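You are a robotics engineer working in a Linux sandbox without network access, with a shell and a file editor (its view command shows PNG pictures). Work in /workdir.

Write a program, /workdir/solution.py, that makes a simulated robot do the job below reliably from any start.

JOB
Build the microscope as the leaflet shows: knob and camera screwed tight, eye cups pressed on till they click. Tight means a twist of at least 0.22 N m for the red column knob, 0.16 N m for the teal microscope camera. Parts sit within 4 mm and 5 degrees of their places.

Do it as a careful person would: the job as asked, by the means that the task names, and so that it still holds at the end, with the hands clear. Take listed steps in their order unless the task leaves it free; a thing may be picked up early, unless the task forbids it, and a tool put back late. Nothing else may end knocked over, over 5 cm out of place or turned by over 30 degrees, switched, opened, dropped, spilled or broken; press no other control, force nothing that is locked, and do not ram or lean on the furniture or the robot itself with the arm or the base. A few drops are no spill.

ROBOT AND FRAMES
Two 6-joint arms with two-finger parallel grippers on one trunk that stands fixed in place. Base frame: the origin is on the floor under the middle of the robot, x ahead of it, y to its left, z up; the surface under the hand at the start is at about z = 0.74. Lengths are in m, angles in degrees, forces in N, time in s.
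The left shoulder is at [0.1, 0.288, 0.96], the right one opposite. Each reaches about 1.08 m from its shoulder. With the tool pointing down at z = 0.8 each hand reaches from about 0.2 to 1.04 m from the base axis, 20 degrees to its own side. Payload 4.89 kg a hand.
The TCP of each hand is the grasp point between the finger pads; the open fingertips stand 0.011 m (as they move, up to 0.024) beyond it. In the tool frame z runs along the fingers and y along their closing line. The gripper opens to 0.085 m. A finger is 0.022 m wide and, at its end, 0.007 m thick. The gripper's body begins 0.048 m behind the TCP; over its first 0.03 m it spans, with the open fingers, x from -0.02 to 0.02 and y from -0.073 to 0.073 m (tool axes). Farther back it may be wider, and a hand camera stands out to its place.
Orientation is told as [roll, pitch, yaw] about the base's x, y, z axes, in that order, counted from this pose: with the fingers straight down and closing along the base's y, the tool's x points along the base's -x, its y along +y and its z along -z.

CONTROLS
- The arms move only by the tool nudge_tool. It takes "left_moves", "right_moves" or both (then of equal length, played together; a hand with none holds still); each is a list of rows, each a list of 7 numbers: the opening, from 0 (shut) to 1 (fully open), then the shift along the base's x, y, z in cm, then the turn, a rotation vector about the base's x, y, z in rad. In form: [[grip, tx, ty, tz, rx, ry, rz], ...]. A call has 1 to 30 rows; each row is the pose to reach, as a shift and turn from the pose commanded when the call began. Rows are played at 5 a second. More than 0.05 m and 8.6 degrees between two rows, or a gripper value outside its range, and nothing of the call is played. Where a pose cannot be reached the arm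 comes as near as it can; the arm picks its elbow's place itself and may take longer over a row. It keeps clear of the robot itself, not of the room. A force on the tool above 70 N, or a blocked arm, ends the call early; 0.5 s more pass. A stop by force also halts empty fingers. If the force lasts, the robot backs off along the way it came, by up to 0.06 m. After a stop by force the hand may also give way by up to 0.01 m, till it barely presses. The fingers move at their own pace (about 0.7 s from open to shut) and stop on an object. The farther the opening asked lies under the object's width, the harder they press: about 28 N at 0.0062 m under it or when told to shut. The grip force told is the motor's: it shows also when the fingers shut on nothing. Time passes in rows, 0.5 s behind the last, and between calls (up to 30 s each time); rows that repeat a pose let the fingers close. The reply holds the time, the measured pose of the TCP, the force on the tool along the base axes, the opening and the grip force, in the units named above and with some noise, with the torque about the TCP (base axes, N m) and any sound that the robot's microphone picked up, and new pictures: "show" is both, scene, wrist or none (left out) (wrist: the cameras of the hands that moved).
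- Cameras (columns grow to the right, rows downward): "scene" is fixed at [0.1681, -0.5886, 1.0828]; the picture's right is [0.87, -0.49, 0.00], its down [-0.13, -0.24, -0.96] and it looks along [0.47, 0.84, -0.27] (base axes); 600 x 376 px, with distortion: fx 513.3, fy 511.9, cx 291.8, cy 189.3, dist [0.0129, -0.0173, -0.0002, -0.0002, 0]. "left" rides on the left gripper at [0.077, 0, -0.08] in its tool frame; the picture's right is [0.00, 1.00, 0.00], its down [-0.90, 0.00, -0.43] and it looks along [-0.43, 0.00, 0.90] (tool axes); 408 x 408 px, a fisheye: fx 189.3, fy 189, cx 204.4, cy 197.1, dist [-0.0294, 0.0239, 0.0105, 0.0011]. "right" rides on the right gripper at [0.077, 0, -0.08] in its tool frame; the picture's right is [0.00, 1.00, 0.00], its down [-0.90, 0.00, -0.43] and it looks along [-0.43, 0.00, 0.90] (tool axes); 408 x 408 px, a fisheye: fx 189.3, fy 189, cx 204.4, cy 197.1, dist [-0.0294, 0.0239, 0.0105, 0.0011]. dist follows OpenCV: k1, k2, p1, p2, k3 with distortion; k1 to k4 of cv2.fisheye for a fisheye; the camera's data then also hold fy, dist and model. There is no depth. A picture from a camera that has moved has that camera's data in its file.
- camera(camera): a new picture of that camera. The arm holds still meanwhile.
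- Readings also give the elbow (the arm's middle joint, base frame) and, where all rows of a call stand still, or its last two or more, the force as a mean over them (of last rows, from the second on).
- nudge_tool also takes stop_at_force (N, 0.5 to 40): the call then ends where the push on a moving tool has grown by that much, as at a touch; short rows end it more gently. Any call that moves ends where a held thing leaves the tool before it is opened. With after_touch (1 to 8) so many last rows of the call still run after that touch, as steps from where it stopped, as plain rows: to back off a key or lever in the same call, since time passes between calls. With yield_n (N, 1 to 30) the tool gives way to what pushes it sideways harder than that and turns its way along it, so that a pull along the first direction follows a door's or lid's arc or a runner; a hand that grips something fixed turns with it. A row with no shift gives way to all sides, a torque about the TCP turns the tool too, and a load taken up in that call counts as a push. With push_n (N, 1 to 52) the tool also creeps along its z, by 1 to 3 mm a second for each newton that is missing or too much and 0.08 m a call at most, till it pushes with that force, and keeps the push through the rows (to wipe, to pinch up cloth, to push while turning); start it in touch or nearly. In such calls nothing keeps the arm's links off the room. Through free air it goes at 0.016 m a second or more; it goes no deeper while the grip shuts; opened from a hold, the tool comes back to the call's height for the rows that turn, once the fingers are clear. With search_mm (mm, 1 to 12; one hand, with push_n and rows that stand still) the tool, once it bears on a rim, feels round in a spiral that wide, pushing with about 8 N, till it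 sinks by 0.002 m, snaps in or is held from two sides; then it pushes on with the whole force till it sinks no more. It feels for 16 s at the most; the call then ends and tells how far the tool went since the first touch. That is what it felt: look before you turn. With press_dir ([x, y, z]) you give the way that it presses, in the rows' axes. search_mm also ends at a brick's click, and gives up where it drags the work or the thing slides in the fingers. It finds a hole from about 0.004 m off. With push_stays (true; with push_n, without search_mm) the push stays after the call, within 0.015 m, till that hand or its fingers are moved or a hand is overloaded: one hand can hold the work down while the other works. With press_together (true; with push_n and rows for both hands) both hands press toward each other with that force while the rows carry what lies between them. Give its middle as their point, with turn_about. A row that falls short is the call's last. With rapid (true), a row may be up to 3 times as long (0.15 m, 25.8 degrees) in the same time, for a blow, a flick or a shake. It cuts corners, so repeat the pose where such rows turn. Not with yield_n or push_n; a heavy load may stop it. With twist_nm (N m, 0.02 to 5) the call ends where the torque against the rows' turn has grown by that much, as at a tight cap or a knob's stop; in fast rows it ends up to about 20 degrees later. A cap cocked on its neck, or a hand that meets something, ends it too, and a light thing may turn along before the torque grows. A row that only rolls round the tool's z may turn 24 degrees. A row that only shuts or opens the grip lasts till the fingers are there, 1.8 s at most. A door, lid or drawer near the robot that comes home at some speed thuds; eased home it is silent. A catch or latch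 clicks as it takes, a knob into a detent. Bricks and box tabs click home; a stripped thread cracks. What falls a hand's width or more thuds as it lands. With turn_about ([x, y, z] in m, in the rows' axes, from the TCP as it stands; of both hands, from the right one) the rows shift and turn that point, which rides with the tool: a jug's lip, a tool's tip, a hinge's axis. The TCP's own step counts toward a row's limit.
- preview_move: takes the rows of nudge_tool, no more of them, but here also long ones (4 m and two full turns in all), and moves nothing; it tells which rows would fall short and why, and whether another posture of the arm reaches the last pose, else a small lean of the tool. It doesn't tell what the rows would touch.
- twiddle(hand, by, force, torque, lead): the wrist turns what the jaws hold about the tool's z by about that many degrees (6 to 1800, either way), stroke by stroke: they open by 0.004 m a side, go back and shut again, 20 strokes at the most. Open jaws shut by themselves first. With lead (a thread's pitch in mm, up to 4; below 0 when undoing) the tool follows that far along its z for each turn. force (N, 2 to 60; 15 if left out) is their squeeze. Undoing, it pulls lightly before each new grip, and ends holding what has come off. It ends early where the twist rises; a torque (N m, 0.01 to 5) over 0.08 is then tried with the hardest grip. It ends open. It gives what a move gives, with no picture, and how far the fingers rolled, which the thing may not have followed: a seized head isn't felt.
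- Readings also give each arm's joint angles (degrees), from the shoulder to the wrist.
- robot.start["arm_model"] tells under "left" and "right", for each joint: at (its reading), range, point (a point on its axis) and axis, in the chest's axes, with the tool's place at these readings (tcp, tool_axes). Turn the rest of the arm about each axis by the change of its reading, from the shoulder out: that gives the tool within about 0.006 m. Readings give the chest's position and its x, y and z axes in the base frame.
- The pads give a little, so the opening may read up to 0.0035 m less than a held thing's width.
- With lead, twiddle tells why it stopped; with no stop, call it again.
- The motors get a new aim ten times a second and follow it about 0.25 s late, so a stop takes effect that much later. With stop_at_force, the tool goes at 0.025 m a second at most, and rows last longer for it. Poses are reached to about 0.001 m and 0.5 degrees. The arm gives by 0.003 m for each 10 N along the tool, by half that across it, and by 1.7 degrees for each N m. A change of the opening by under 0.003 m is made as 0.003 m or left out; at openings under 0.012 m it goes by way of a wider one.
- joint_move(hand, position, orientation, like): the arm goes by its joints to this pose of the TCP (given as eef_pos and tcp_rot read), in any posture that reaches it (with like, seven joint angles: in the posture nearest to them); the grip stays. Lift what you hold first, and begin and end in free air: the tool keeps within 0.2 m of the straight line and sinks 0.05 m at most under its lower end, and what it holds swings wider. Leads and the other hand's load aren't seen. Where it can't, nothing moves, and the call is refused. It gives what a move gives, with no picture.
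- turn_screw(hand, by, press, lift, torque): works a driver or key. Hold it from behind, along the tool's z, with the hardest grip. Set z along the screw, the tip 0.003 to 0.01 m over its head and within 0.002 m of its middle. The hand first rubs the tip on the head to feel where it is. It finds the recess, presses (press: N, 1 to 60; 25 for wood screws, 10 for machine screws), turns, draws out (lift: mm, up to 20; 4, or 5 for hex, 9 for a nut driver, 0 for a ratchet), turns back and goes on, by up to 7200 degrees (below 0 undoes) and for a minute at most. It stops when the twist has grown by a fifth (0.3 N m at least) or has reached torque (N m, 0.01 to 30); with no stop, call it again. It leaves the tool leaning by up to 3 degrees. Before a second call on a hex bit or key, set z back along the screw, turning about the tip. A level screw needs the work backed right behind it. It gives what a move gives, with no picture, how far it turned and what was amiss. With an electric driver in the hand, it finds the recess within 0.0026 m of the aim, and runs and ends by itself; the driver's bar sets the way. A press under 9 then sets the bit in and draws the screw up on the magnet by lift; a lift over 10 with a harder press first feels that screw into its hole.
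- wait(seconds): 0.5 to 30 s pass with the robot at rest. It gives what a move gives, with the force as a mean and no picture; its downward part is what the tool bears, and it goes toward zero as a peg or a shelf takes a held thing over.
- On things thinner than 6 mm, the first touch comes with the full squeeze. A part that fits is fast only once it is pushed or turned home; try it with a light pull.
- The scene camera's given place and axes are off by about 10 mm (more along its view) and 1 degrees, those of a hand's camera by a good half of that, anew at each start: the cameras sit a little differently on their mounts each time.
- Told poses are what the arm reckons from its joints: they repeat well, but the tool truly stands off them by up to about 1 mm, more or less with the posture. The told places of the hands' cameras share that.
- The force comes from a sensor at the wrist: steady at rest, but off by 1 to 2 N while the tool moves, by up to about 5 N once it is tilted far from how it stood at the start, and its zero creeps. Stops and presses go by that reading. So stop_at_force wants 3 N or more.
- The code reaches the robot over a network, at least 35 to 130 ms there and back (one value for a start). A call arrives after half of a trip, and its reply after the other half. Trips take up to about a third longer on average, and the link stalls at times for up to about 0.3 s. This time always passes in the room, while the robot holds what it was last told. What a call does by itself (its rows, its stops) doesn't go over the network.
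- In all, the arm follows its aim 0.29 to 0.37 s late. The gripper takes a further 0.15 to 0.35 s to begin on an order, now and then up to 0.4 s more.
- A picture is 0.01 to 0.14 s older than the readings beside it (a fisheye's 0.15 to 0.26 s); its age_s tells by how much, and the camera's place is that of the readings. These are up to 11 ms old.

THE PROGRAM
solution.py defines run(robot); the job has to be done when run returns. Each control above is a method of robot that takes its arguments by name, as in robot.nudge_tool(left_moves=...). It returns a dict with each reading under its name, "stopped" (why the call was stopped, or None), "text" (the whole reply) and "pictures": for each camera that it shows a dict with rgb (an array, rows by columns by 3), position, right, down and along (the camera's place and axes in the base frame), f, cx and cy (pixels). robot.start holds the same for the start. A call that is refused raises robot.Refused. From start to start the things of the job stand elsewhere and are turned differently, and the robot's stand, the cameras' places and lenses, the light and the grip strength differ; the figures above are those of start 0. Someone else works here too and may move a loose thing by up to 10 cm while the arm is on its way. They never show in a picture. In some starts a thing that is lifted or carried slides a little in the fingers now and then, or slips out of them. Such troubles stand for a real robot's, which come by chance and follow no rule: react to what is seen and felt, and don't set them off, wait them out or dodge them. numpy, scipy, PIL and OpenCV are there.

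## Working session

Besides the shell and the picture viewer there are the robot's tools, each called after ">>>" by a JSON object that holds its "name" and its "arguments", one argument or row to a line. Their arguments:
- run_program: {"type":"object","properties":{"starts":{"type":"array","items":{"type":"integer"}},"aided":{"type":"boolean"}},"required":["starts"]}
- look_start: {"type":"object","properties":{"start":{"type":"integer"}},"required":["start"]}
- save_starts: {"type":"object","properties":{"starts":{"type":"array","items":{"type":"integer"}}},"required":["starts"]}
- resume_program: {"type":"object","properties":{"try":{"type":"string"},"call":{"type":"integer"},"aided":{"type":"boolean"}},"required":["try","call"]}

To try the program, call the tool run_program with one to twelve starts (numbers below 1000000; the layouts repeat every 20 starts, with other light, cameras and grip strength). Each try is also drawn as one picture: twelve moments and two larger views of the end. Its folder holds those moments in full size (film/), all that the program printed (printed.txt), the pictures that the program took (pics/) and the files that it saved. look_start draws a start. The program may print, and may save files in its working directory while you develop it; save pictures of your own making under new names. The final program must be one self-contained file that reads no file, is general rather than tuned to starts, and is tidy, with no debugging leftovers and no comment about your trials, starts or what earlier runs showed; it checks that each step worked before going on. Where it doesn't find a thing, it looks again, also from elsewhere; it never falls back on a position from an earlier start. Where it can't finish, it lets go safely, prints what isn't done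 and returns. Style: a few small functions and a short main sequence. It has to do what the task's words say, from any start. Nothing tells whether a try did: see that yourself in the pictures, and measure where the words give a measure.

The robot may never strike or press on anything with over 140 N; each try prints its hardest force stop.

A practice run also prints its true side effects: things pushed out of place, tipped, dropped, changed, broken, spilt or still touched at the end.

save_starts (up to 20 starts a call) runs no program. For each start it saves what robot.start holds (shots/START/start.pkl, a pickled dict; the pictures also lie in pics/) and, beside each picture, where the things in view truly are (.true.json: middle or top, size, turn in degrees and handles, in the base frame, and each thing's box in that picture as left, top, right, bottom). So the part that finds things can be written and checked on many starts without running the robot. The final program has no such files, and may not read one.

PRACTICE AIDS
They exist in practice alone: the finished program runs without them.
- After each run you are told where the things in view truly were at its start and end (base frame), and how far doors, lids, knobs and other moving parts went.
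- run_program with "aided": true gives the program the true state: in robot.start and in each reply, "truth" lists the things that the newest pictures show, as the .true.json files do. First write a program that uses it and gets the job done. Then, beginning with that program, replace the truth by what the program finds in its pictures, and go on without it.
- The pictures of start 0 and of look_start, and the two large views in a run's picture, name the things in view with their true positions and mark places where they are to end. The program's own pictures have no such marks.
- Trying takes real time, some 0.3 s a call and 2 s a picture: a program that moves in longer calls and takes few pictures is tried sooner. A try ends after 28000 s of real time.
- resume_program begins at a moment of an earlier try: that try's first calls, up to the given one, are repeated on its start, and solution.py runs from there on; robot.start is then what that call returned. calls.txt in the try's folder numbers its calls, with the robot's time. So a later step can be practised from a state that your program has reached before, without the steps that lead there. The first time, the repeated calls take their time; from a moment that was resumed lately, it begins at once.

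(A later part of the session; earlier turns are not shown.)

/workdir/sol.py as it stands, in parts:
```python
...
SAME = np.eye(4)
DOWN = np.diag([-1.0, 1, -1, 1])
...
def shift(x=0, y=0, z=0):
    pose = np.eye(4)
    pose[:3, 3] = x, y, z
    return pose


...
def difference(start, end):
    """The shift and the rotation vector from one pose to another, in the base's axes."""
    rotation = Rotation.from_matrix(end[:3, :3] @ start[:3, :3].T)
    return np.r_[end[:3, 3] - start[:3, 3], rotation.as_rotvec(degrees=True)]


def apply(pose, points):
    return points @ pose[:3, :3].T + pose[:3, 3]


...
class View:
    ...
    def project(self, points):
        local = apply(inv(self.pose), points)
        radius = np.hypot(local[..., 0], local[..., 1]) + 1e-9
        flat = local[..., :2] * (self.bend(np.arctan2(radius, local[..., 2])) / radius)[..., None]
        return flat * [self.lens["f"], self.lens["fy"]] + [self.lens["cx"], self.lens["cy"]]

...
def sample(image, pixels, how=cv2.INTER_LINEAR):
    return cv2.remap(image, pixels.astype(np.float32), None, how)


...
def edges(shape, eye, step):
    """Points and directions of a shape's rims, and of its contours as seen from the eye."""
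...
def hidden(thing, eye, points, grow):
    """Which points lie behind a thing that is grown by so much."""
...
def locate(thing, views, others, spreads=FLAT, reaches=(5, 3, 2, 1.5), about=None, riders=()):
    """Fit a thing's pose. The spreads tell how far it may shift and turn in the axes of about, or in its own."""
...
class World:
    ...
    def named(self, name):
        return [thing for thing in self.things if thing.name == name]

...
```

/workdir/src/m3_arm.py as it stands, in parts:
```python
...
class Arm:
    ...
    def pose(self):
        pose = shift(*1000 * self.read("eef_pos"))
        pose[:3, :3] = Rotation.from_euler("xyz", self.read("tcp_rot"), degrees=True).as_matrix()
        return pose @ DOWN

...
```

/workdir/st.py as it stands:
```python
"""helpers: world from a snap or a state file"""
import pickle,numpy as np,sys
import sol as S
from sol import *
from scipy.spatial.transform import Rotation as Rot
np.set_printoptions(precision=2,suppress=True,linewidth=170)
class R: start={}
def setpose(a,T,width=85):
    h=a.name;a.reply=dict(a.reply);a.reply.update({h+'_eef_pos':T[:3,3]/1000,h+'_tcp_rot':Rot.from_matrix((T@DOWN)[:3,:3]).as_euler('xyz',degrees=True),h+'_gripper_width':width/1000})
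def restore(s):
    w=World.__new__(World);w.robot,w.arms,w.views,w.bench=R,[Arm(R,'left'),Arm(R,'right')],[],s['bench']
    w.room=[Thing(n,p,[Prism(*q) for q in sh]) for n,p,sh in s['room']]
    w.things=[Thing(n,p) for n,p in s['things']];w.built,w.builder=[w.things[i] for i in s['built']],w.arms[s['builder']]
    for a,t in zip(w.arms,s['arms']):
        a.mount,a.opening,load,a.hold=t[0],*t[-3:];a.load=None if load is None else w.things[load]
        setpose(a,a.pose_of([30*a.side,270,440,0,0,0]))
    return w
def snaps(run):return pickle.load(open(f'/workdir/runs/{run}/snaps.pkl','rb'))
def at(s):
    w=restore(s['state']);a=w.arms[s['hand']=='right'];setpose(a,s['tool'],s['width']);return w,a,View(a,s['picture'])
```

```bash
cd /workdir; cat runs/011_start111/log.txt | cut -c1-250 | grep -v "CHECK\|reached" | awk '/ step /{n++; if(n%4) next} {print}' | head -190
```

```text
 185  370.0 preview 150 200 -30 every row is in reach
 185  370.0 preview 150 300 -30 every row is in reach
 185  370.0 preview 150 100 -40 every row is in reach
 185  370.0 preview 150 100 0 every row is in reach
 185  370.0 preview 120 200 -30 every row is in reach
 185  370.0 preview 120 300 -30 every row is in reach
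 185  370.0 preview 120 100 -40 every row is in reach
 185  370.0 preview 120 100 0 every row is in reach
 185  370.0 preview 90 200 -30 every row is in reach
 185  370.0 preview 90 300 -30 every row is in reach
 185  370.0 preview 90 100 -40 left hand would fall short: row 3 (row 3: the arm would meet the robot's body; short by 0.025 m and 0.0 degrees; no clear posture reaches the last pose from here; it does with the tool turned by [-11.
 185  370.0 preview 90 100 0 left hand would fall short: row 3 (row 3: the arm would meet the robot's body; short by 0.025 m and 0.0 degrees; no clear posture reaches the last pose from here; it does with the tool turned by [-12.
 185  370.0 preview 60 200 -30 every row is in reach
 185  370.0 preview 60 300 -30 every row is in reach
 185  370.0 preview 60 100 -40 left hand would fall short: row 3 (row 3: the arm would meet the robot's body; short by 0.044 m and 0.0 degrees; no clear posture reaches the last pose from here; it does with the tool turned by [-2.0
 185  370.0 preview 60 100 0 left hand would fall short: row 2, 3 (row 2: the arm would meet the robot's body; short by 0.003 m and 0.0 degrees; no clear posture reaches the last pose from here; it does with the tool turned by [-
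 186  374.0 lower -1 at [-0.15 -0.16 6.97 -0.20 0.30 -0.07] [0.90 0.80 -0.80 0.03 0.01 -0.01] stopped in row 7 (left hand): Fli
 187  379.9 stroke [-0.28 0.37 6.17 0.13 0.16 -166.47] -159.78 [-3.90 -1.00 5.20 0.36 0.31 0.04] 
 190  387.5 regrip 109.93 33.60 [0.10 -0.70 -0.20 0.09 -0.02 -0.03]
 191  396.0 stroke [0.96 0.77 3.26 -0.05 0.44 -166.37] -159.66 [-0.30 -0.80 5.30 0.11 0.11 0.03] 
 194  403.1 regrip 110.37 33.60 [0.30 0.20 0.20 -0.05 0.06 -0.03]
 195  412.1 stroke [0.41 0.54 0.56 -0.45 0.09 -166.87] -160.27 [-0.40 -0.10 3.90 0.00 0.11 0.03] 
 198  419.2 regrip 110.00 33.60 [-1.10 -1.60 -0.10 0.05 0.15 -0.01]
 199  427.3 stroke [0.72 0.61 -2.94 0.15 0.02 -166.87] -160.26 [-1.50 -1.20 3.70 0.09 0.01 0.04] 
 202  434.7 regrip 110.23 33.60 [-2.60 -1.80 3.30 0.16 0.06 -0.01]
 203  436.2 stroke [-0.26 -1.25 -2.93 -0.30 0.03 76.83] 83.66 [0.80 -0.20 0.20 0.07 0.14 -0.04] stopped in row 3 (left hand): the torque grew by the amount asked; the commanded pose is now the measured one
 207  441.4 step -3.03 67.83 [1.30 -0.20 0.00 0.01 0.17 0.07] 33.60 
 211  446.6 step -3.03 51.91 [0.70 -0.80 -0.50 0.13 0.11 0.07] 33.60 
 215  451.7 step -3.13 35.77 [0.30 -0.60 -0.90 0.09 0.00 0.09] 33.60 
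 218  456.8 regrip 125.48 33.60 [0.20 0.30 -0.40 0.04 -0.02 -0.02]
 219  458.1 stroke [0.10 -1.05 -2.93 -0.49 0.13 97.13] 103.87 [0.40 -0.50 -0.50 0.11 -0.02 -0.07] stopped in row 3 (left hand): the torque grew by the amount asked; the commanded pose is now the measured one
 223  463.3 step -3.03 88.26 [0.60 -1.00 0.10 0.13 0.09 0.04] 33.60 
 227  468.5 step -3.03 72.00 [-0.10 -0.60 -0.50 0.11 -0.03 0.05] 33.60 
 231  473.6 step -3.13 56.29 [0.30 -1.10 -0.90 0.15 0.05 0.11] 33.60 
 234  478.9 regrip 146.34 33.60 [0.40 -0.60 0.50 0.09 0.05 0.01]
 235  481.6 stroke [0.03 -0.90 -3.13 -0.47 0.16 90.23] 96.95 [0.20 -0.70 0.30 0.13 0.03 -0.08] stopped in row 5 (left hand): the torque grew by the amount asked; the commanded pose is now the measured one
 239  486.7 step -3.13 81.03 [0.60 -0.80 -0.40 0.11 0.08 0.06] 33.60 
 243  491.9 step -3.13 65.04 [0.80 -1.00 -0.50 0.14 0.11 0.12] 33.60 
 247  497.1 step -3.23 49.34 [0.80 -0.90 -0.80 0.11 0.15 0.18] 33.60 
 250  502.1 regrip 138.82 33.60 [0.60 -1.00 -0.20 0.05 0.13 0.01]
 251  503.4 stroke [0.30 -0.85 -3.03 -0.29 0.20 109.23] 115.97 [0.20 -1.40 0.50 0.19 0.07 -0.06] stopped in row 4 (left hand): the torque grew by the amount asked; the commanded pose is now the measured one
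 255  508.6 step -3.13 100.30 [0.30 -1.30 -0.50 0.18 0.04 0.07] 33.60 
 259  513.8 step -3.13 84.34 [0.30 -0.80 -0.30 0.11 0.05 0.08] 33.60 
 263  519.0 step -3.23 68.39 [0.80 -1.30 -0.10 0.17 0.12 0.18] 33.60 
 266  524.6 regrip 158.06 33.60 [0.80 -1.00 -0.70 0.15 0.13 0.01]
 267  526.0 stroke [0.58 -0.73 -3.03 -0.55 0.28 126.83] 133.49 [0.10 -0.70 0.50 0.12 0.08 -0.09] stopped in row 3 (left hand): the torque grew by the amount asked; the commanded pose is now the measured one
 271  531.2 step -3.13 118.23 [0.10 -1.10 -0.40 0.17 0.03 0.11] 33.60 
 275  536.4 step -3.13 102.26 [0.20 -0.90 -0.70 0.11 0.03 0.10] 33.60 
 279  541.6 step -3.23 86.06 [0.10 -0.70 -0.50 0.10 0.02 0.09] 33.60 
 282  546.0 regrip 86.15 33.60 [-0.30 -0.60 -0.30 0.09 -0.02 0.04]
 283  547.1 stroke [-0.41 -1.02 -3.13 -0.33 0.29 68.43] 75.15 [0.20 -0.20 0.80 0.03 0.10 -0.05] stopped in row 3 (left hand): the torque grew by the amount asked; the commanded pose is now the measured one
 287  552.3 step -3.13 59.35 [0.70 -0.70 -1.00 0.08 0.10 0.14] 33.60 
 291  557.5 step -3.23 43.65 [0.60 -0.50 -0.40 0.05 0.10 0.22] 33.60 
 295  562.7 step -3.23 27.55 [0.80 -1.00 -0.80 0.12 0.11 0.30] 33.60 
 298  568.2 regrip 117.47 33.60 [0.50 -1.20 -0.70 0.17 0.11 0.01]
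 299  569.5 stroke [0.00 -0.94 -3.03 -0.32 0.15 92.53] 99.29 [0.20 -0.70 0.30 0.10 0.05 -0.08] stopped in row 3 (left hand): the torque grew by the amount asked; the commanded pose is now the measured one
 303  574.7 step -3.13 83.59 [0.20 -1.40 -1.00 0.21 0.04 0.06] 33.60 
 307  579.9 step -3.23 67.75 [0.40 -1.00 -0.90 0.13 0.06 0.15] 33.60 
 311  585.0 step -3.23 51.85 [0.70 -0.90 -0.80 0.12 0.12 0.21] 33.60 
 314  590.1 regrip 141.45 33.60 [0.60 -0.50 -0.50 0.06 0.08 0.03]
 315  591.4 stroke [0.42 -0.92 -3.03 -0.47 0.15 115.13] 121.86 [0.50 -0.40 0.10 -0.02 0.11 -0.10] stopped in row 3 (left hand): the torque grew by the amount asked; the commanded pose is now the measured one
 319  596.5 step -3.13 106.66 [0.20 -0.60 -0.50 0.08 0.04 0.16] 33.60 
 323  601.7 step -3.13 90.66 [0.30 -0.70 0.00 0.05 0.07 0.23] 33.60 
 327  606.9 step -3.23 74.30 [1.10 -0.40 0.10 0.16 0.03 0.08] 33.60 
 330  612.5 regrip 164.37 33.60 [0.40 -1.30 -0.70 0.17 0.08 0.04]
 333  616.1 released 0.19 [0.14 0.01 0.00 -0.01 0.01 -0.00]
 333  616.1 plan 0.56 [0.00 0.00 69.92 0.00 0.00 0.00] 56
 336  625.5 before grasp 0.69 [0.09 0.28 0.00 0.00 0.00 -1.00]
 339  632.4 gripped 56.40 [43.40] [-0.20 -0.80 2.20 0.14 0.08 0.01] [0.16 0.10 -0.88 -0.10 -0.10 0.08]
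 341  633.9 hold free 0.59 [-1.16 0.11 0.60 0.09 0.31 -0.11] 56.40 [0.30 -0.20 -4.90 0.03 0.05 0.01]
 341  633.9 hold flat 0.56 [-0.77 0.18 -0.00 -0.00 -0.00 -0.00]
 344  642.6 hold free 0.63 [-0.57 0.20 -0.20 0.04 0.46 -0.15] 56.40 [-0.10 -0.60 -4.40 0.11 0.02 0.01]
 344  642.6 hold flat 0.58 [-0.64 0.21 0.00 -0.00 0.00 -0.00]
 344  642.6 stack 0.57 [-1.09 -0.70 0.00 -0.00 -0.00 -0.40]
 344  642.6 host 0.71 [-1.19 -0.94 0.00 -0.00 -0.00 -0.51]
 347  648.0 lower 29 at [0.73 -0.81 29.22 -0.04 -0.27 0.01] [0.40 -1.40 -4.50 0.19 0.07 0.02] 
 348  650.1 lower -3 at [0.08 -0.74 16.12 -0.24 -0.07 -0.09] [0.70 -0.90 -3.20 0.08 0.15 0.00] stopped in row 7 (left hand): Fli
 349  654.1 search [-0.66 -0.57 -0.68 -0.44 0.13 -0.18] [0.90 -1.10 -3.10 0.17 0.12 0.02] the left tool went since the first touch: [-0.0004, -0.0004, -0.0165] | stopped in row 3 (left hand): it sank and bears again, or is held from two sides; the co
 350  655.6 lower -3 at [-0.66 -0.69 -0.88 -0.54 0.13 -0.18] [0.40 -1.00 2.60 0.14 0.14 0.04] 
 353  659.2 released 0.74 [-0.22 0.07 -0.04 -0.01 0.04 0.52]
 353  659.2 plan 0.25 [0.00 22.00 26.92 0.00 0.00 90.00] 56
 355  664.2 before grasp 0.74 [-0.70 0.48 0.00 0.00 0.00 -0.11]
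 358  670.9 gripped 55.90 [43.50] [-0.30 -2.00 -0.20 0.20 0.00 0.01] [-0.02 1.00 -0.38 -0.31 -0.27 -0.26]
 360  672.4 hold free 0.65 [0.21 -0.07 0.14 -0.06 0.44 -0.20] 55.90 [0.50 -0.10 -4.40 0.07 0.05 0.01]
 360  672.4 hold flat 0.63 [0.31 -0.11 -0.00 0.00 0.00 -0.00]
 362  678.0 hold free 0.51 [0.21 -0.08 0.19 -0.10 0.38 -0.21] 55.90 [0.50 -1.00 -4.00 0.16 0.03 0.03]
 362  678.0 hold flat 0.50 [0.15 -0.15 -0.00 0.00 0.00 -0.00]
 362  678.0 stack 0.63 [0.19 0.09 -0.00 0.00 0.00 0.24]
 362  678.0 host 0.79 [0.02 0.17 -0.00 0.00 0.00 0.24]
 365  685.2 lower -3 at [0.11 -0.16 0.26 -0.01 0.44 -0.21] [1.00 -0.70 -2.60 0.11 0.06 0.02] stopped in row 17 (left hand): Fl
 368  688.4 released 0.61 [0.14 -0.31 -0.17 0.11 -0.14 0.10]
 368  688.4 plan 0.00 [0.00 0.00 46.71 0.00 0.00 0.00] 30
 370  692.7 before grasp 0.52 [-0.87 0.79 0.00 0.00 0.00 0.00]
 373  699.0 gripped 29.50 [44.10] [0.70 -1.50 0.00 0.21 0.12 0.02] [0.19 -0.17 0.01 -0.23 -0.34 0.17]
 375  700.5 hold free 0.47 [-0.41 0.46 0.58 -0.02 -0.55 -0.00] 29.50 [0.30 -1.40 -1.00 0.22 0.05 0.01]
 375  700.5 hold flat 0.51 [-0.32 0.39 0.00 0.00 0.00 -0.00]
 377  705.2 hold free 0.46 [-0.47 0.30 0.55 -0.03 -0.32 -0.00] 29.50 [0.20 -0.40 -1.40 0.10 -0.03 0.07]
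 377  705.2 hold flat 0.46 [-0.13 0.25 0.00 -0.00 -0.00 -0.00]
 377  705.2 stack 0.56 [0.37 -0.79 0.01 -0.00 0.00 0.04]
 377  705.2 host 0.54 [0.24 -0.76 0.01 -0.00 0.00 0.02]
 380  714.7 lower -3 at [0.56 0.32 -0.32 -0.27 -0.31 0.05] [-2.60 -1.40 4.40 -0.01 0.02 0.02] 
 383  718.3 released 0.53 [0.56 -0.07 0.01 -0.04 0.14 0.00]
 383  718.3 plan 1.64 [3.08 0.00 48.26 0.00 10.00 0.00] 30
 385  724.1 before grasp 0.66 [-0.48 0.99 0.00 0.00 0.00 -0.00]
 388  730.4 gripped 30.00 [43.50] [0.70 -0.90 -0.30 0.10 0.06 -0.01] [-0.43 -0.69 -0.54 0.03 0.09 -0.04]
 390  731.9 hold free 0.40 [1.99 0.99 -0.50 -0.02 -2.42 0.00] 30.00 [0.90 -1.10 -1.30 0.15 0.16 0.00]
 390  731.9 hold flat 0.36 [0.75 0.81 -0.00 -0.00 0.00 -0.00]
 392  737.0 hold free 0.40 [0.44 0.97 0.68 -0.02 0.11 0.00] 30.00 [0.80 -0.70 -1.40 0.11 0.10 0.04]
 392  737.0 hold flat 0.38 [0.71 0.61 0.00 -0.00 -0.00 -0.00]
 392  737.0 stack 0.51 [0.24 0.22 -0.00 0.00 -0.00 -0.25]
 392  737.0 host 0.50 [-0.51 0.60 -0.00 0.00 -0.00 -0.47]
 395  746.3 lower -3 at [0.24 -0.55 -0.73 -0.22 -0.02 0.25] [-3.30 0.70 3.60 -0.01 -0.03 0.01] 
 398  750.1 released 0.54 [0.28 0.32 -0.01 -0.07 0.02 -0.00]
 398  750.1 plan 1.02 [0.00 0.00 25.34 0.00 0.00 0.00] 34
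 400  754.2 before grasp 0.77 [-0.08 0.51 0.00 0.00 0.00 -0.00]
 403  760.7 gripped 29.30 [4.00] [0.20 -1.50 -0.70 0.22 0.03 0.03] [0.21 -0.09 -0.56 -0.10 0.03 -0.20]
 405  762.0 hold free 0.06 [-0.80 0.06 -0.16 -0.00 0.32 -0.00] 28.10 [0.50 -1.10 -0.80 0.16 0.08 0.02]
 405  762.0 hold flat 0.09 [-0.22 -0.09 -0.00 0.00 -0.00 0.00]
 407  766.0 hold free 0.29 [0.34 -0.05 0.19 0.01 -1.31 0.00] 28.10 [0.10 0.10 -0.40 0.03 -0.01 0.02]
 407  766.0 hold flat 0.26 [0.01 -0.16 0.00 0.00 -0.00 0.00]
 407  766.0 stack 0.55 [-0.13 -0.44 0.00 0.03 -0.01 0.05]
 407  766.0 host 0.34 [-0.25 -0.31 0.00 0.03 -0.01 0.05]
 410  772.9 lower -1 at [0.08 -0.08 -0.47 -0.02 0.15 -0.30] [0.10 -0.60 -1.30 0.13 -0.05 0.07] 
 413  776.1 released 0.34 [0.19 -0.82 0.02 0.01 -0.01 0.00]
 415  781.9 press 8 [-0.10 0.12 5.64] [-0.40 -0.10 -0.70 0.08 -0.07 0.05] 
 416  783.0 press 15 [-0.01 0.10 5.59] [-0.20 0.10 -0.60 0.04 -0.06 0.04] 
 417  784.1 press 25 [-0.11 -0.46 4.27] [-0.30 -0.10 -0.40 0.11 -0.04 0.08] 
 418  785.4 press 35 [-0.25 0.77 5.37] [-0.20 -0.70 -0.90 0.12 -0.07 0.07] 
 420  787.2 plan 1.03 [0.00 0.00 25.34 0.00 0.00 0.00] 34
 422  793.0 before grasp 0.72 [-0.50 -0.61 0.00 0.00 0.00 0.00]
 425  800.0 gripped 29.50 [4.30] [0.40 -0.90 -0.30 0.13 0.07 0.02] [0.18 0.71 0.04 0.09 -0.05 0.20]
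 427  801.8 hold free 0.18 [-0.78 0.56 0.12 -0.02 0.57 0.00] 28.30 [0.60 -0.60 -0.40 0.10 0.10 0.01]
 427  801.8 hold flat 0.14 [-0.20 0.06 0.00 -0.00 0.00 0.00]
 429  808.6 hold free 0.24 [1.48 -0.42 -0.36 0.01 0.29 -0.00] 28.30 [-0.10 -0.60 -1.00 0.11 -0.07 0.08]
 429  808.6 hold flat 0.24 [1.15 -0.49 0.00 -0.00 -0.00 0.00]
 429  808.6 stack 0.53 [0.31 0.16 -0.11 -0.05 0.03 -0.10]
 429  808.6 host 0.46 [0.07 0.16 -0.11 -0.05 0.03 -0.10]
 432  815.5 lower -1 at [-0.19 0.22 -0.09 0.17 0.04 0.04] [-0.90 0.20 0.80 0.04 -0.06 0.03] 
 435  818.8 released 0.28 [-0.32 -0.44 -0.02 0.03 -0.01 0.00]
 437  824.7 press 8 [1.08 -0.57 4.13] [0.10 0.00 -0.70 0.04 -0.01 0.04] 
 438  825.8 press 15 [1.12 -0.59 4.22] [0.10 0.20 -0.70 0.00 -0.03 0.00] 
 439  826.9 press 25 [1.61 -0.77 5.08] [-0.70 0.60 -0.60 -0.01 -0.08 -0.01] 
 440  828.0 press 35 [1.21 -0.42 4.22] [-0.40 0.00 -0.70 0.03 -0.09 0.03] 
 442  829.7 plan 0.00 [0.00 0.00 46.68 0.00 0.00 0.00] 30.30
 444  835.5 before grasp 0.66 [0.07 -0.62 0.00 0.00 0.00 0.01]
 447  841.8 gripped 29.50 [43.40] [0.10 -0.90 0.40 0.14 0.05 0.01] [0.48 0.11 -0.82 0.08 -0.06 -0.15]
 449  843.3 hold free 0.73 [0.21 -0.03 -0.19 0.04 -0.39 0.00] 29.50 [0.70 -0.70 -0.80 0.13 0.12 0.00]
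 449  843.3 hold flat 0.73 [0.01 -0.03 -0.00 -0.00 0.00 0.00]
 451  847.8 hold free 0.78 [0.08 -0.05 -0.08 0.01 0.00 0.00] 29.50 [0.40 -1.10 -1.00 0.17 0.07 0.01]
 451  847.8 hold flat 0.77 [0.02 -0.05 -0.00 -0.00 0.00 -0.00]
 451  847.8 stack 0.41 [-0.04 0.37 -0.01 0.00 -0.00 -0.31]
 451  847.8 host 0.69 [0.01 0.68 -0.01 0.00 -0.00 -0.20]
 454  857.3 lower -3 at [0.19 0.44 0.30 -0.25 -0.00 0.12] [-1.10 -0.80 6.30 0.24 0.03 0.04] 
 457  860.9 released 0.59 [-0.03 -0.19 -0.03 0.01 0.03 -0.00]
 457  860.9 plan 0.02 [0.00 0.00 45.92 0.00 0.00 0.00] 37.80
 459  865.0 before grasp 0.50 [-0.35 -0.27 0.00 0.00 0.00 0.73]
 462  871.4 gripped 37.90 [44.10] [-0.30 -0.40 1.60 0.15 0.07 0.02] [-0.53 0.37 0.12 -0.07 0.21 0.35]
 464  872.8 hold free 0.85 [-0.45 0.59 -0.00 -0.01 1.31 0.01] 37.90 [0.60 -1.20 -1.30 0.19 0.09 0.01]
 464  872.8 hold flat 0.79 [0.21 0.60 0.00 -0.00 -0.00 -0.00]
 466  877.4 hold free 0.67 [1.02 0.34 -0.28 0.01 -1.02 0.01] 37.90 [0.80 -0.50 -1.40 0.07 0.13 0.02]
 466  877.4 hold flat 0.60 [0.34 0.35 0.00 0.00 0.00 0.00]
 466  877.4 stack 0.41 [-0.39 0.01 0.01 -0.00 0.00 -0.09]
 466  877.4 host 0.66 [-0.16 -0.02 0.01 -0.00 0.00 -0.09]
 469  883.2 lower -1 at [0.18 0.06 3.31 0.09 0.07 0.19] [0.60 -1.10 0.10 0.17 0.15 0.03] stopped in row 7 (left hand): Fli
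 470  887.1 stroke [0.94 0.15 3.02 -0.42 0.50 -164.31] -160.65 [-2.30 -2.10 3.00 -0.07 0.21 0.05] 
 473  894.8 regrip 109.37 37.90 [0.30 -0.10 -0.80 0.03 0.09 0.01]
 474  902.2 stroke [1.80 0.24 1.21 0.04 0.43 -163.51] -159.85 [-2.00 1.10 4.40 0.20 0.24 0.06] 
 477  909.7 regrip 110.26 37.90 [0.20 -1.00 -0.40 0.16 0.06 0.01]
 478  917.8 stroke [1.62 0.58 -0.89 -0.39 0.36 -163.71] -160.16 [-0.40 -0.40 2.50 0.23 0.10 0.02] 
 481  924.8 regrip 109.50 37.90 [0.20 -1.10 -0.20 0.18 0.07 0.01]
 482  932.5 stroke [2.01 -0.43 -2.41 -0.75 -0.12 -163.10] -159.67 [-1.10 -1.10 4.90 0.21 0.00 0.03] 
 485  939.6 regrip 110.23 37.90 [0.50 -1.10 -0.30 0.19 0.07 0.01]
 486  947.4 stroke [1.84 0.19 -4.40 -0.48 -0.08 -163.71] -160.30 [-0.50 -0.80 4.90 0.23 0.02 0.04] 
 489  954.5 regrip 110.30 37.90 [0.50 -1.10 0.00 0.18 0.07 0.02]
 490  961.5 stroke [1.29 -0.15 -6.09 -0.39 0.36 -163.91] -160.26 [-1.00 -0.50 5.70 0.13 0.03 0.06] 
 493  969.3 regrip 109.89 37.90 [-0.10 -1.20 -0.50 0.20 0.00 0.01]
 494  976.2 stroke [1.15 0.13 -7.59 -0.43 0.65 -163.91] -160.18 [0.10 -0.20 3.60 0.13 0.05 0.05] 
 497  983.3 regrip 109.95 37.90 [-0.40 -0.90 -0.50 0.17 -0.03 0.01]
 498  991.4 stroke [1.31 0.01 -9.09 -0.43 0.65 -163.71] -159.96 [-1.50 -0.20 2.80 0.28 0.15 0.05] 
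 501  998.5 regrip 110.13 37.90 [-0.40 -1.20 -0.10 0.16 -0.05 0.02]
 502 1005.3 stroke [1.34 0.08 -10.29 -0.68 0.32 -163.91] -160.33 [-0.70 0.10 3.30 0.08 0.08 0.03] 
 505 1012.4 regrip 109.91 37.90 [0.50 -0.80 -1.10 0.13 0.10 0.01]
 506 1019.7 stroke [1.31 0.18 -11.59 -0.27 0.53 -163.81] -160.12 [-0.10 -0.60 2.90 0.16 0.00 0.06] 
 509 1026.4 regrip 110.34 37.90 [-0.40 -0.90 -0.30 0.10 0.06 0.02]
 510 1034.5 stroke [1.65 0.22 -12.59 -0.15 0.69 -163.91] -160.15 [0.30 -0.80 2.90 0.18 0.10 0.02] 
 513 1041.0 regrip 109.89 37.90 [0.20 -0.90 -0.40 0.15 0.04 0.01]
 514 1047.1 stroke [1.33 0.21 -13.49 -0.25 0.38 -163.91] -160.28 [-1.20 0.90 4.50 0.15 0.02 0.02] 
 517 1054.0 regrip 110.09 37.90 [-0.50 -0.10 -0.20 0.02 0.00 0.00]
 520 1057.4 released 0.29 [0.54 -0.23 0.01 0.04 0.05 -0.06]
```

View /workdir/runs/011_start111/film.png

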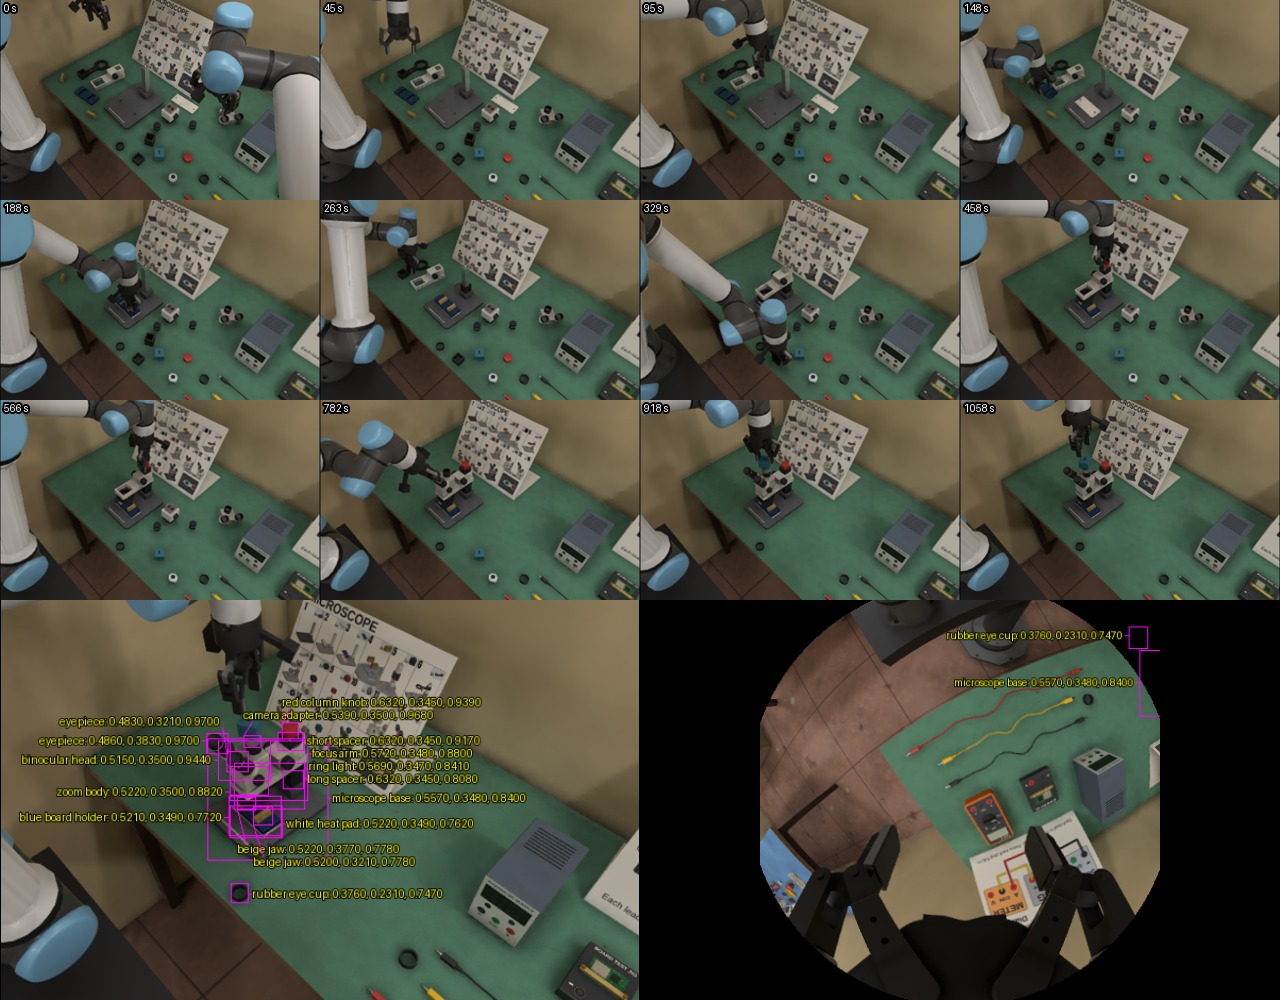

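```bash
cd /workdir && export OMP_NUM_THREADS=1 OPENBLAS_NUM_THREADS=1 && cat >> st.py <<'EOF'
def crop(v,P,size=110,out=420,things=(),others=()):
    """perspective view at point P, with edges of things"""
    T=v.pose;z=P-T[:3,3];d=norm(z);z=z/d;x=np.cross(T[:3,1],z);x/=norm(x);y=np.cross(z,x)
    u=(np.arange(out)-out/2+.5)*size/out;G=P+u[None,:,None]*x+u[:,None,None]*y
    im=sample(v.rgb,v.project(G),cv2.INTER_CUBIC);im=(255*(im/255.)**.7).astype(np.uint8)
    for t in things:
        pts,_=edges(t.shape,apply(inv(t.pose),T[:3,3]),1.5);W=apply(t.pose,pts);seen=np.ones(len(W),bool)
        for o in {t,*others}:seen&=~hidden(o,T[:3,3],W,-.4)
        Q=W[seen]-T[:3,3];Q=np.c_[Q@x,Q@y]/(Q@z)[:,None]*d*out/size+out/2-.5
        for q in Q:cv2.circle(im,(int(round(q[0])),int(round(q[1]))),0,(255,255,0),1)
    return im
def sheet(ims,cols,path='/workdir/v/a.png'):
    ims=list(ims)+[0*ims[0]]*(-len(ims)%cols)
    cv2.imwrite(path,np.vstack([np.hstack(ims[i:i+cols]) for i in range(0,len(ims),cols)])[:,:,::-1])
EOF
cat > t.py <<'EOF'
from st import *
S_={(s['n'],s['tag']):s for s in snaps('011_start111')};ims=[]
for k,name in(((400,'pre'),'eye cup'),((405,'hold'),'eye cup'),((413,'post'),'eyepiece'),((333,'post'),'knob'),((466,'hover'),'adapter'),((520,'post'),'camera')):
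    w,a,v=at(S_[k]);t=min(w.named(name),key=lambda t:norm(t.pose[:3,3]-a.pose[:3,3]))
    if k[1]=='post' and name!='eyepiece':
        B=w.built[0].pose if name=='knob' else w.named('adapter')[0].pose
        best=[]
        for z in range(-2,8,2):
            t.pose=shift(*(apply(B,np.array([0,75,188+z] if name=='knob' else [0,0,37.3+z]))-t.pose[:3,3]))@t.pose
            best.append((locate(t,[v],w.things,(.3,.3,3,0,0,3)),t.pose))
        q,t.pose=max(best,key=lambda b:b[0]);print(name,q,difference(SAME,inv(B)@t.pose))
    ims.append(crop(v,apply(t.pose,np.array([0,0,20 if name!='eye cup' else -15*(k[1]=='hold')])),things=[]))
sheet(ims,3)
EOF
python t.py
```

```text
knob 0.6338027 [  0.02  75.04 189.77   0.18   0.33 -97.37]
camera 0.6606867 [  0.04  -0.08  37.51   0.08   0.04 107.63]
```

View /workdir/v/a.png

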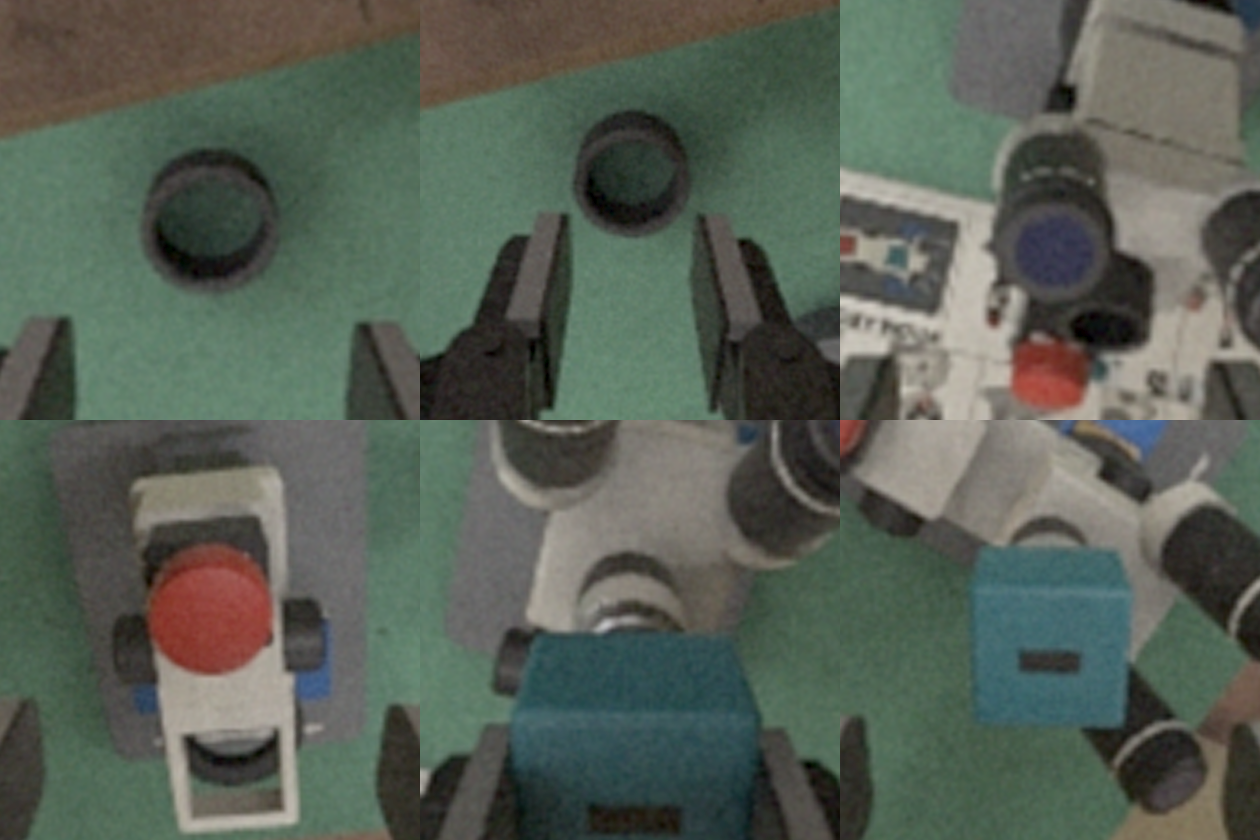

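```bash
cd /workdir && export OMP_NUM_THREADS=1 OPENBLAS_NUM_THREADS=1 && cat > t.py <<'EOF'
from st import *
S_={(s['n'],s['tag']):s for s in snaps('011_start111')}
y=lambda k:difference(DOWN,S_[k]['tool'])[5]
print(y((444,'pre')),y((457,'post')),-86+y((457,'post'))-y((444,'pre')))
EOF
python t.py; grep " step " runs/011_start111/log.txt | sed -n '73,108p' | awk '{print $5,$11}' | tr '\n' ';'; ls v | head -50
```

```text
-33.59999137172272 12.095503602659454 -40.30450502561783
95.69 0.05];91.59 0.09];87.59 0.06];83.59 0.06];79.59 0.07];75.49 0.08];71.59 0.06];67.75 0.15];63.65 0.16];59.75 0.17];55.75 0.19];51.85 0.21];118.36 0.10];114.56 0.16];110.56 0.14];106.66 0.16];102.56 0.21];98.61 0.23];94.70 0.23];90.66 0.23];86.50 0.09];82.60 0.09];78.61 0.09];74.30 0.08];a.png
all0.png
all1.png
all2.png
leaf0.png
leaf1.png
leaf2.png
mask.png
s0_left.png
s0_right.png
s0_scene.png
s10_left.png
s10_right.png
s10_scene.png
s11_left.png
s11_right.png
s11_scene.png
s12_left.png
s12_right.png
s12_scene.png
s13_left.png
s13_right.png
s13_scene.png
s14_left.png
s14_right.png
s14_scene.png
s15_left.png
s15_right.png
s15_scene.png
s16_left.png
s16_right.png
s16_scene.png
s17_left.png
s17_right.png
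s17_scene.png
s18_left.png
s18_right.png
s18_scene.png
s19_left.png
s19_right.png
s19_scene.png
s1_left.png
s1_right.png
s1_scene.png
s2_left.png
s2_right.png
s2_scene.png
s3_left.png
s3_right.png
s3_scene.png
```

```bash
cd /workdir && grep -i "sound\|crack\|click\|heard" runs/011_start111/log.txt | head; grep " step " runs/011_start111/log.txt | awk '{printf "%s ", $11; if(NR%12==0) print ""}'; grep " step " runs/011_start111/log.txt | awk 'NF>12' | head -5; sed -n '325,335p' runs/011_start111/calls.txt; cat runs/011_start111/printed.txt | head
```

```text
0.06] 0.07] 0.04] 0.07] 0.08] 0.07] 0.06] 0.07] 0.05] 0.08] 0.08] 0.09] 
0.06] 0.06] 0.06] 0.04] 0.05] 0.06] 0.05] 0.05] 0.08] 0.07] 0.08] 0.11] 
0.06] 0.05] 0.04] 0.06] 0.06] 0.07] 0.14] 0.12] 0.14] 0.16] 0.18] 0.18] 
0.08] 0.08] 0.07] 0.07] 0.07] 0.09] 0.05] 0.08] 0.08] 0.08] 0.07] 0.18] 
0.07] 0.09] 0.13] 0.11] 0.09] 0.09] 0.10] 0.10] 0.11] 0.16] 0.10] 0.09] 
0.07] 0.11] 0.12] 0.14] 0.15] 0.17] 0.19] 0.22] 0.23] 0.24] 0.25] 0.30] 
0.05] 0.09] 0.06] 0.06] 0.07] 0.08] 0.06] 0.15] 0.16] 0.17] 0.19] 0.21] 
0.10] 0.16] 0.14] 0.16] 0.21] 0.23] 0.23] 0.23] 0.09] 0.09] 0.09] 0.08] 
325 582.4 s nudge_tool
326 583.7 s nudge_tool
327 585.0 s nudge_tool
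328 586.7 s nudge_tool
329 588.4 s nudge_tool
330 590.1 s nudge_tool
331 591.4 s nudge_tool
332 592.6 s nudge_tool
333 593.9 s nudge_tool
334 595.2 s nudge_tool
335 596.5 s nudge_tool
calls 520 cpu 18
```

View /workdir/v/leaf1.png

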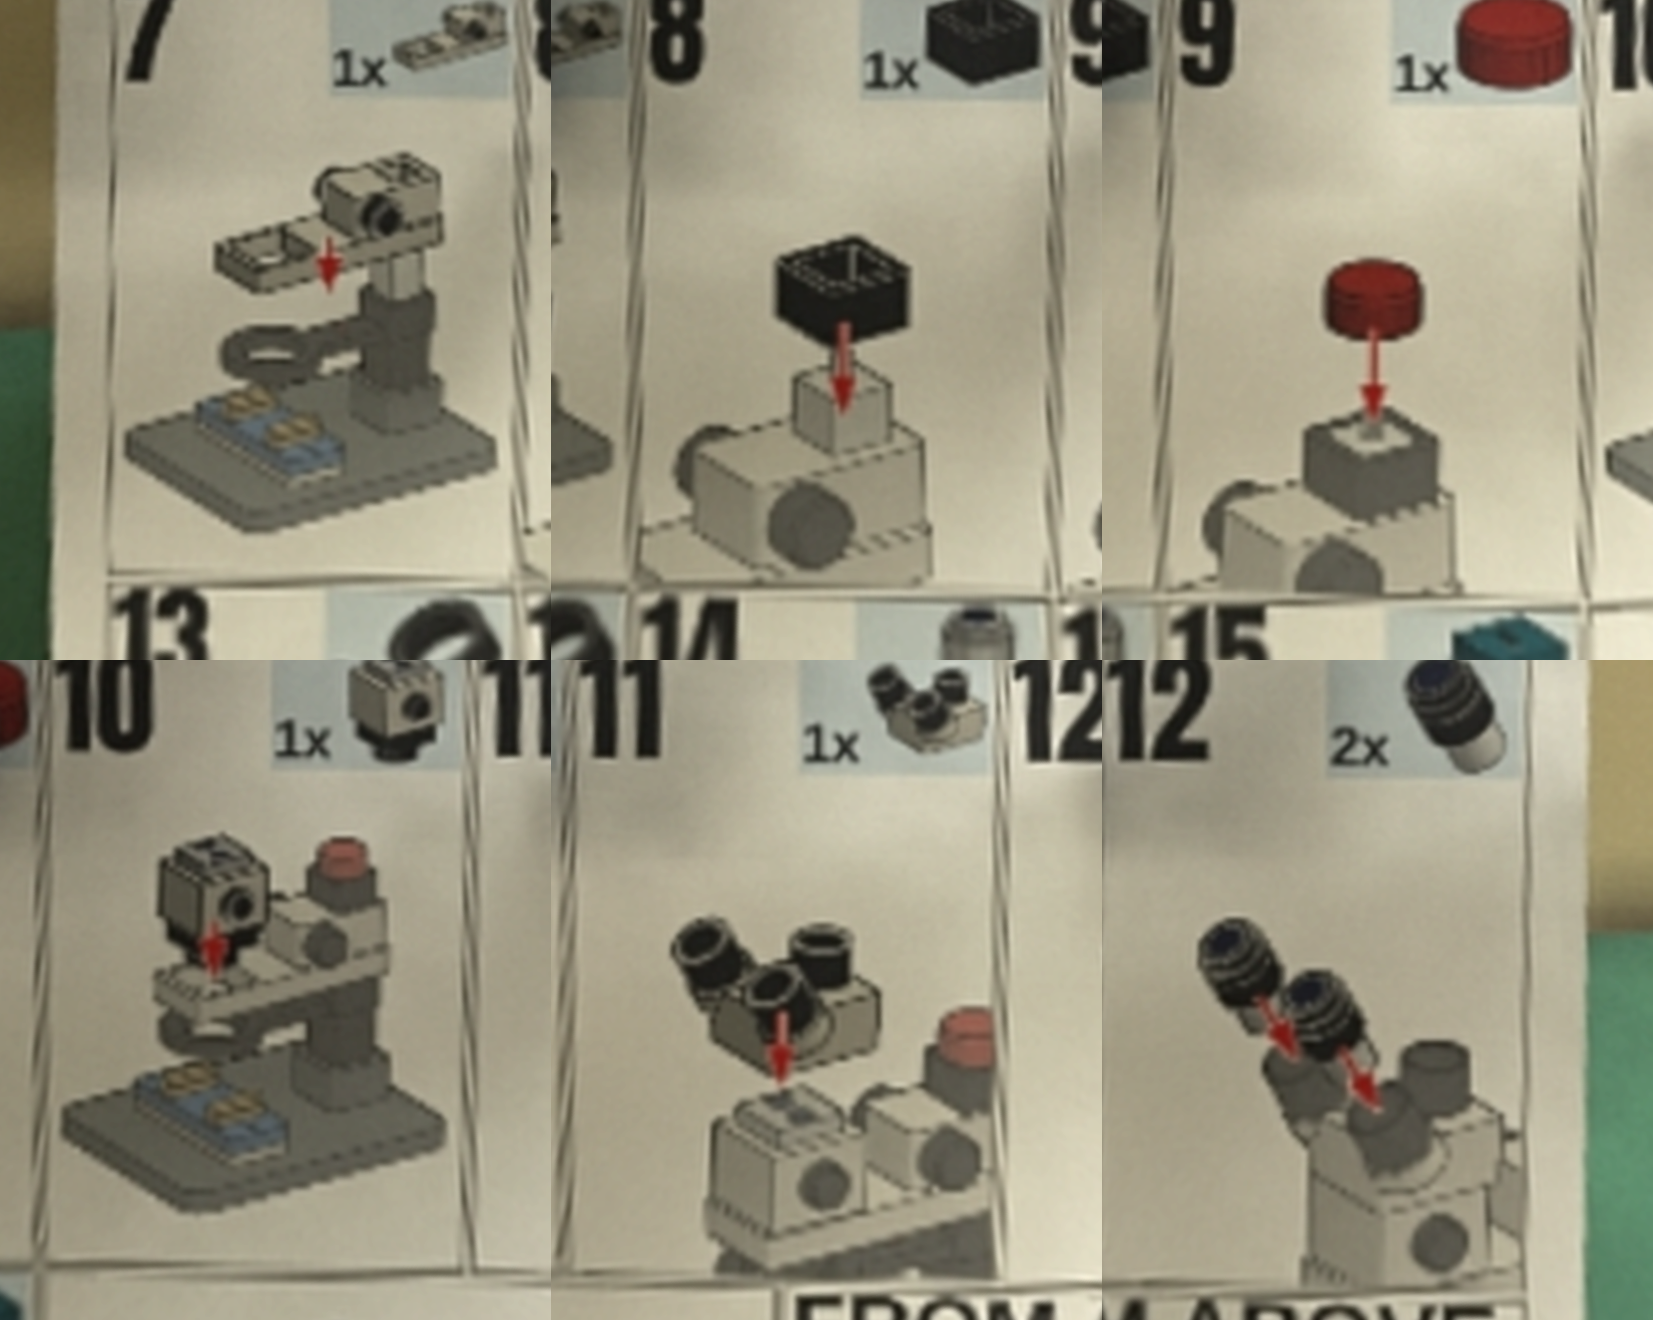

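```bash
cd /workdir && for r in 004 005 006; do echo $r; ls runs/${r}_start118/pics | grep png | tr '\n' ' '; grep -i -n "cup" runs/${r}_start118/printed.txt | head -8 | cut -c1-200; done; grep -n -i "cup" -A12 runs/006_start118/solution.py | tail -50 | cut -c1-220
```

```text
004
000_left.png 000_right.png 000_scene.png 005_left.png 007_left.png 009_left.png 012_left.png 014_left.png 016_left.png 019_left.png 021_left.png 023_left.png 026_left.png 028_left.png 030_left.png 033_left.png 035_left.png 037_left.png 040_left.png 042_left.png 044_left.png 005
000_left.png 000_right.png 000_scene.png 004_left.png 006_left.png 009_left.png 011_left.png 014_left.png 016_left.png 019_left.png 021_left.png 027_left.png 034_left.png 040_left.png 046_left.png 053_left.png 059_left.png 065_left.png 072_left.png 078_left.png 084_left.png 090_left.png 097_left.png 103_left.png 109_left.png 115_left.png 120_left.png 126_left.png 132_left.png 138_left.png 143_left.png 149_left.png 155_left.png 161_left.png 166_left.png 172_left.png 178_left.png 183_left.png 189_left.png 195_left.png 200_left.png 206_left.png 212_left.png 217_left.png 223_left.png 228_left.png 233_left.png 239_left.png 244_left.png 250_left.png 255_left.png 261_left.png 266_left.png 271_left.png 277_left.png 282_left.png 288_left.png 293_left.png 298_left.png 304_left.png 309_left.png 314_left.png 320_left.png 325_left.png 330_left.png 336_left.png 341_left.png 346_left.png 352_left.png 357_left.png 362_left.png 368_left.png 373_left.png 378_left.png 383_left.png 389_left.png 394_left.png 399_left.png 404_left.png 410_left.png 415_left.png 420_left.png 425_left.png 431_left.png 436_left.png 441_left.png 446_left.png 59:no view cup2 0 0
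60:cup2 -70 50 0.145 -20
61:cup2 -10 50 0.095 -30
62:cup2 50 50 0.155 -20
006
000_left.png 000_right.png 000_scene.png 006_left.png 009_left.png 011_left.png 013_left.png 022_right.png 025_left.png 040_right.png 043_left.png 058_right.png 060_left.png 079_right.png 082_left.png 73:cup time: 103.0
67:    for name,x,y,yaw,z,w in [('head',0.691,0.077,2,0.767,56),('knob',0.544,0.069,0,0.768,34),('cam',0.4937,0.1436,27,0.78,38),('cup',0.55,-0.02,0,0.767,34)]:
68-        Rg=rz(yaw)@R0
69-        b.move('right',[0.55,-0.04,0.92],Rg,grip=min(1,(w+20)/85),hold=0)
70-        b.move('right',[x,y,0.86],Rg);b.move('right',[x,y,z],hold=2)
71:        if name=='cup':
72-            for ww in (36,32,28):
73-                r=b.move('right',grip=ww/85,hold=4);print(ww,r['right_gripper_width'],r['right_grip_force'])
74-        r=b.move('right',grip=0,hold=5);print(name,r['text'])
75-        b.move('right',[x,y,0.88],hold=0);r=b.move('right',[0.55,-0.04,0.92],R0,hold=5);print(r['right_ft_force'],r['right_torque'],r['right_gripper_width'])
76-        b.shot('right','held'+name)
77-        b.move('right',[0.55,0.0,1.07],rx(68)@R0,hold=3);snap(name)
78-        b.move('right',[0.55,-0.04,0.92],Rg,hold=0);b.move('right',[x,y,0.86],Rg);b.move('right',[x,y,z+0.0005],hold=2)
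79-        b.move('right',grip=min(1,(w+20)/85),hold=4);b.move('right',[x,y,0.88],hold=0)
80-    b.save()
```

```bash
cd /workdir && sed -n '68,92p' runs/006_start118/printed.txt | cut -c1-150; python - <<'EOF'
import cv2,numpy as np
a=cv2.imread('runs/006_start118/pics/079_right.png')[200:360,124:284];b=cv2.imread('runs/006_start118/pics/082_left.png')
cv2.imwrite('v/a.png',np.hstack([cv2.resize((255*(a/255.)**.6).astype(np.uint8),(612,612),interpolation=cv2.INTER_CUBIC),cv2.resize(b,(612,612))]))
EOF
```

```text
chest axes: [[1.0, 0.0, 0.0], [0.0, 1.0, 0.0], [0.0, 0.0, 1.0]]
[0.2, 0.6, 0.3] [-0.09, 0.01, 0.01] 0.0
36 0.036 0.0
32 0.0325 1.3
28 0.0288 4.6
cup time: 103.0
left_eef_pos: [0.5495, 0.0822, 1.1367]
left_tcp_rot: [-0.2, -59.9, -89.6]
left_ft_force: [-3.8, 2.5, 1.2]
left_mean force: [-3.71, 2.57, 1.18]
left_torque: [-0.11, -0.3, 0.37]
left_gripper_width: 0.0853
left_grip_force: 0.0
left_joint angles: [-0.6, 2.1, 0.0, 106.5, 107.7, 30.1, -90.9]
left_elbow: [0.076, 0.413, 1.3851]
right_eef_pos: [0.5503, -0.0198, 0.7675]
right_tcp_rot: [0.1, -0.2, 0.1]
right_ft_force: [0.5, 0.1, 1.2]
right_mean force: [0.27, 0.14, 1.81]
right_torque: [-0.04, 0.06, 0.0]
right_gripper_width: 0.0229
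right_grip_force: 30.7
right_joint angles: [27.0, 36.9, 0.0, 101.0, 138.1, 90.0, 26.9]
right_elbow: [0.284, -0.298, 1.2999]
right joints allow a turn about the tool's z of: [140.0, -200.0]
```

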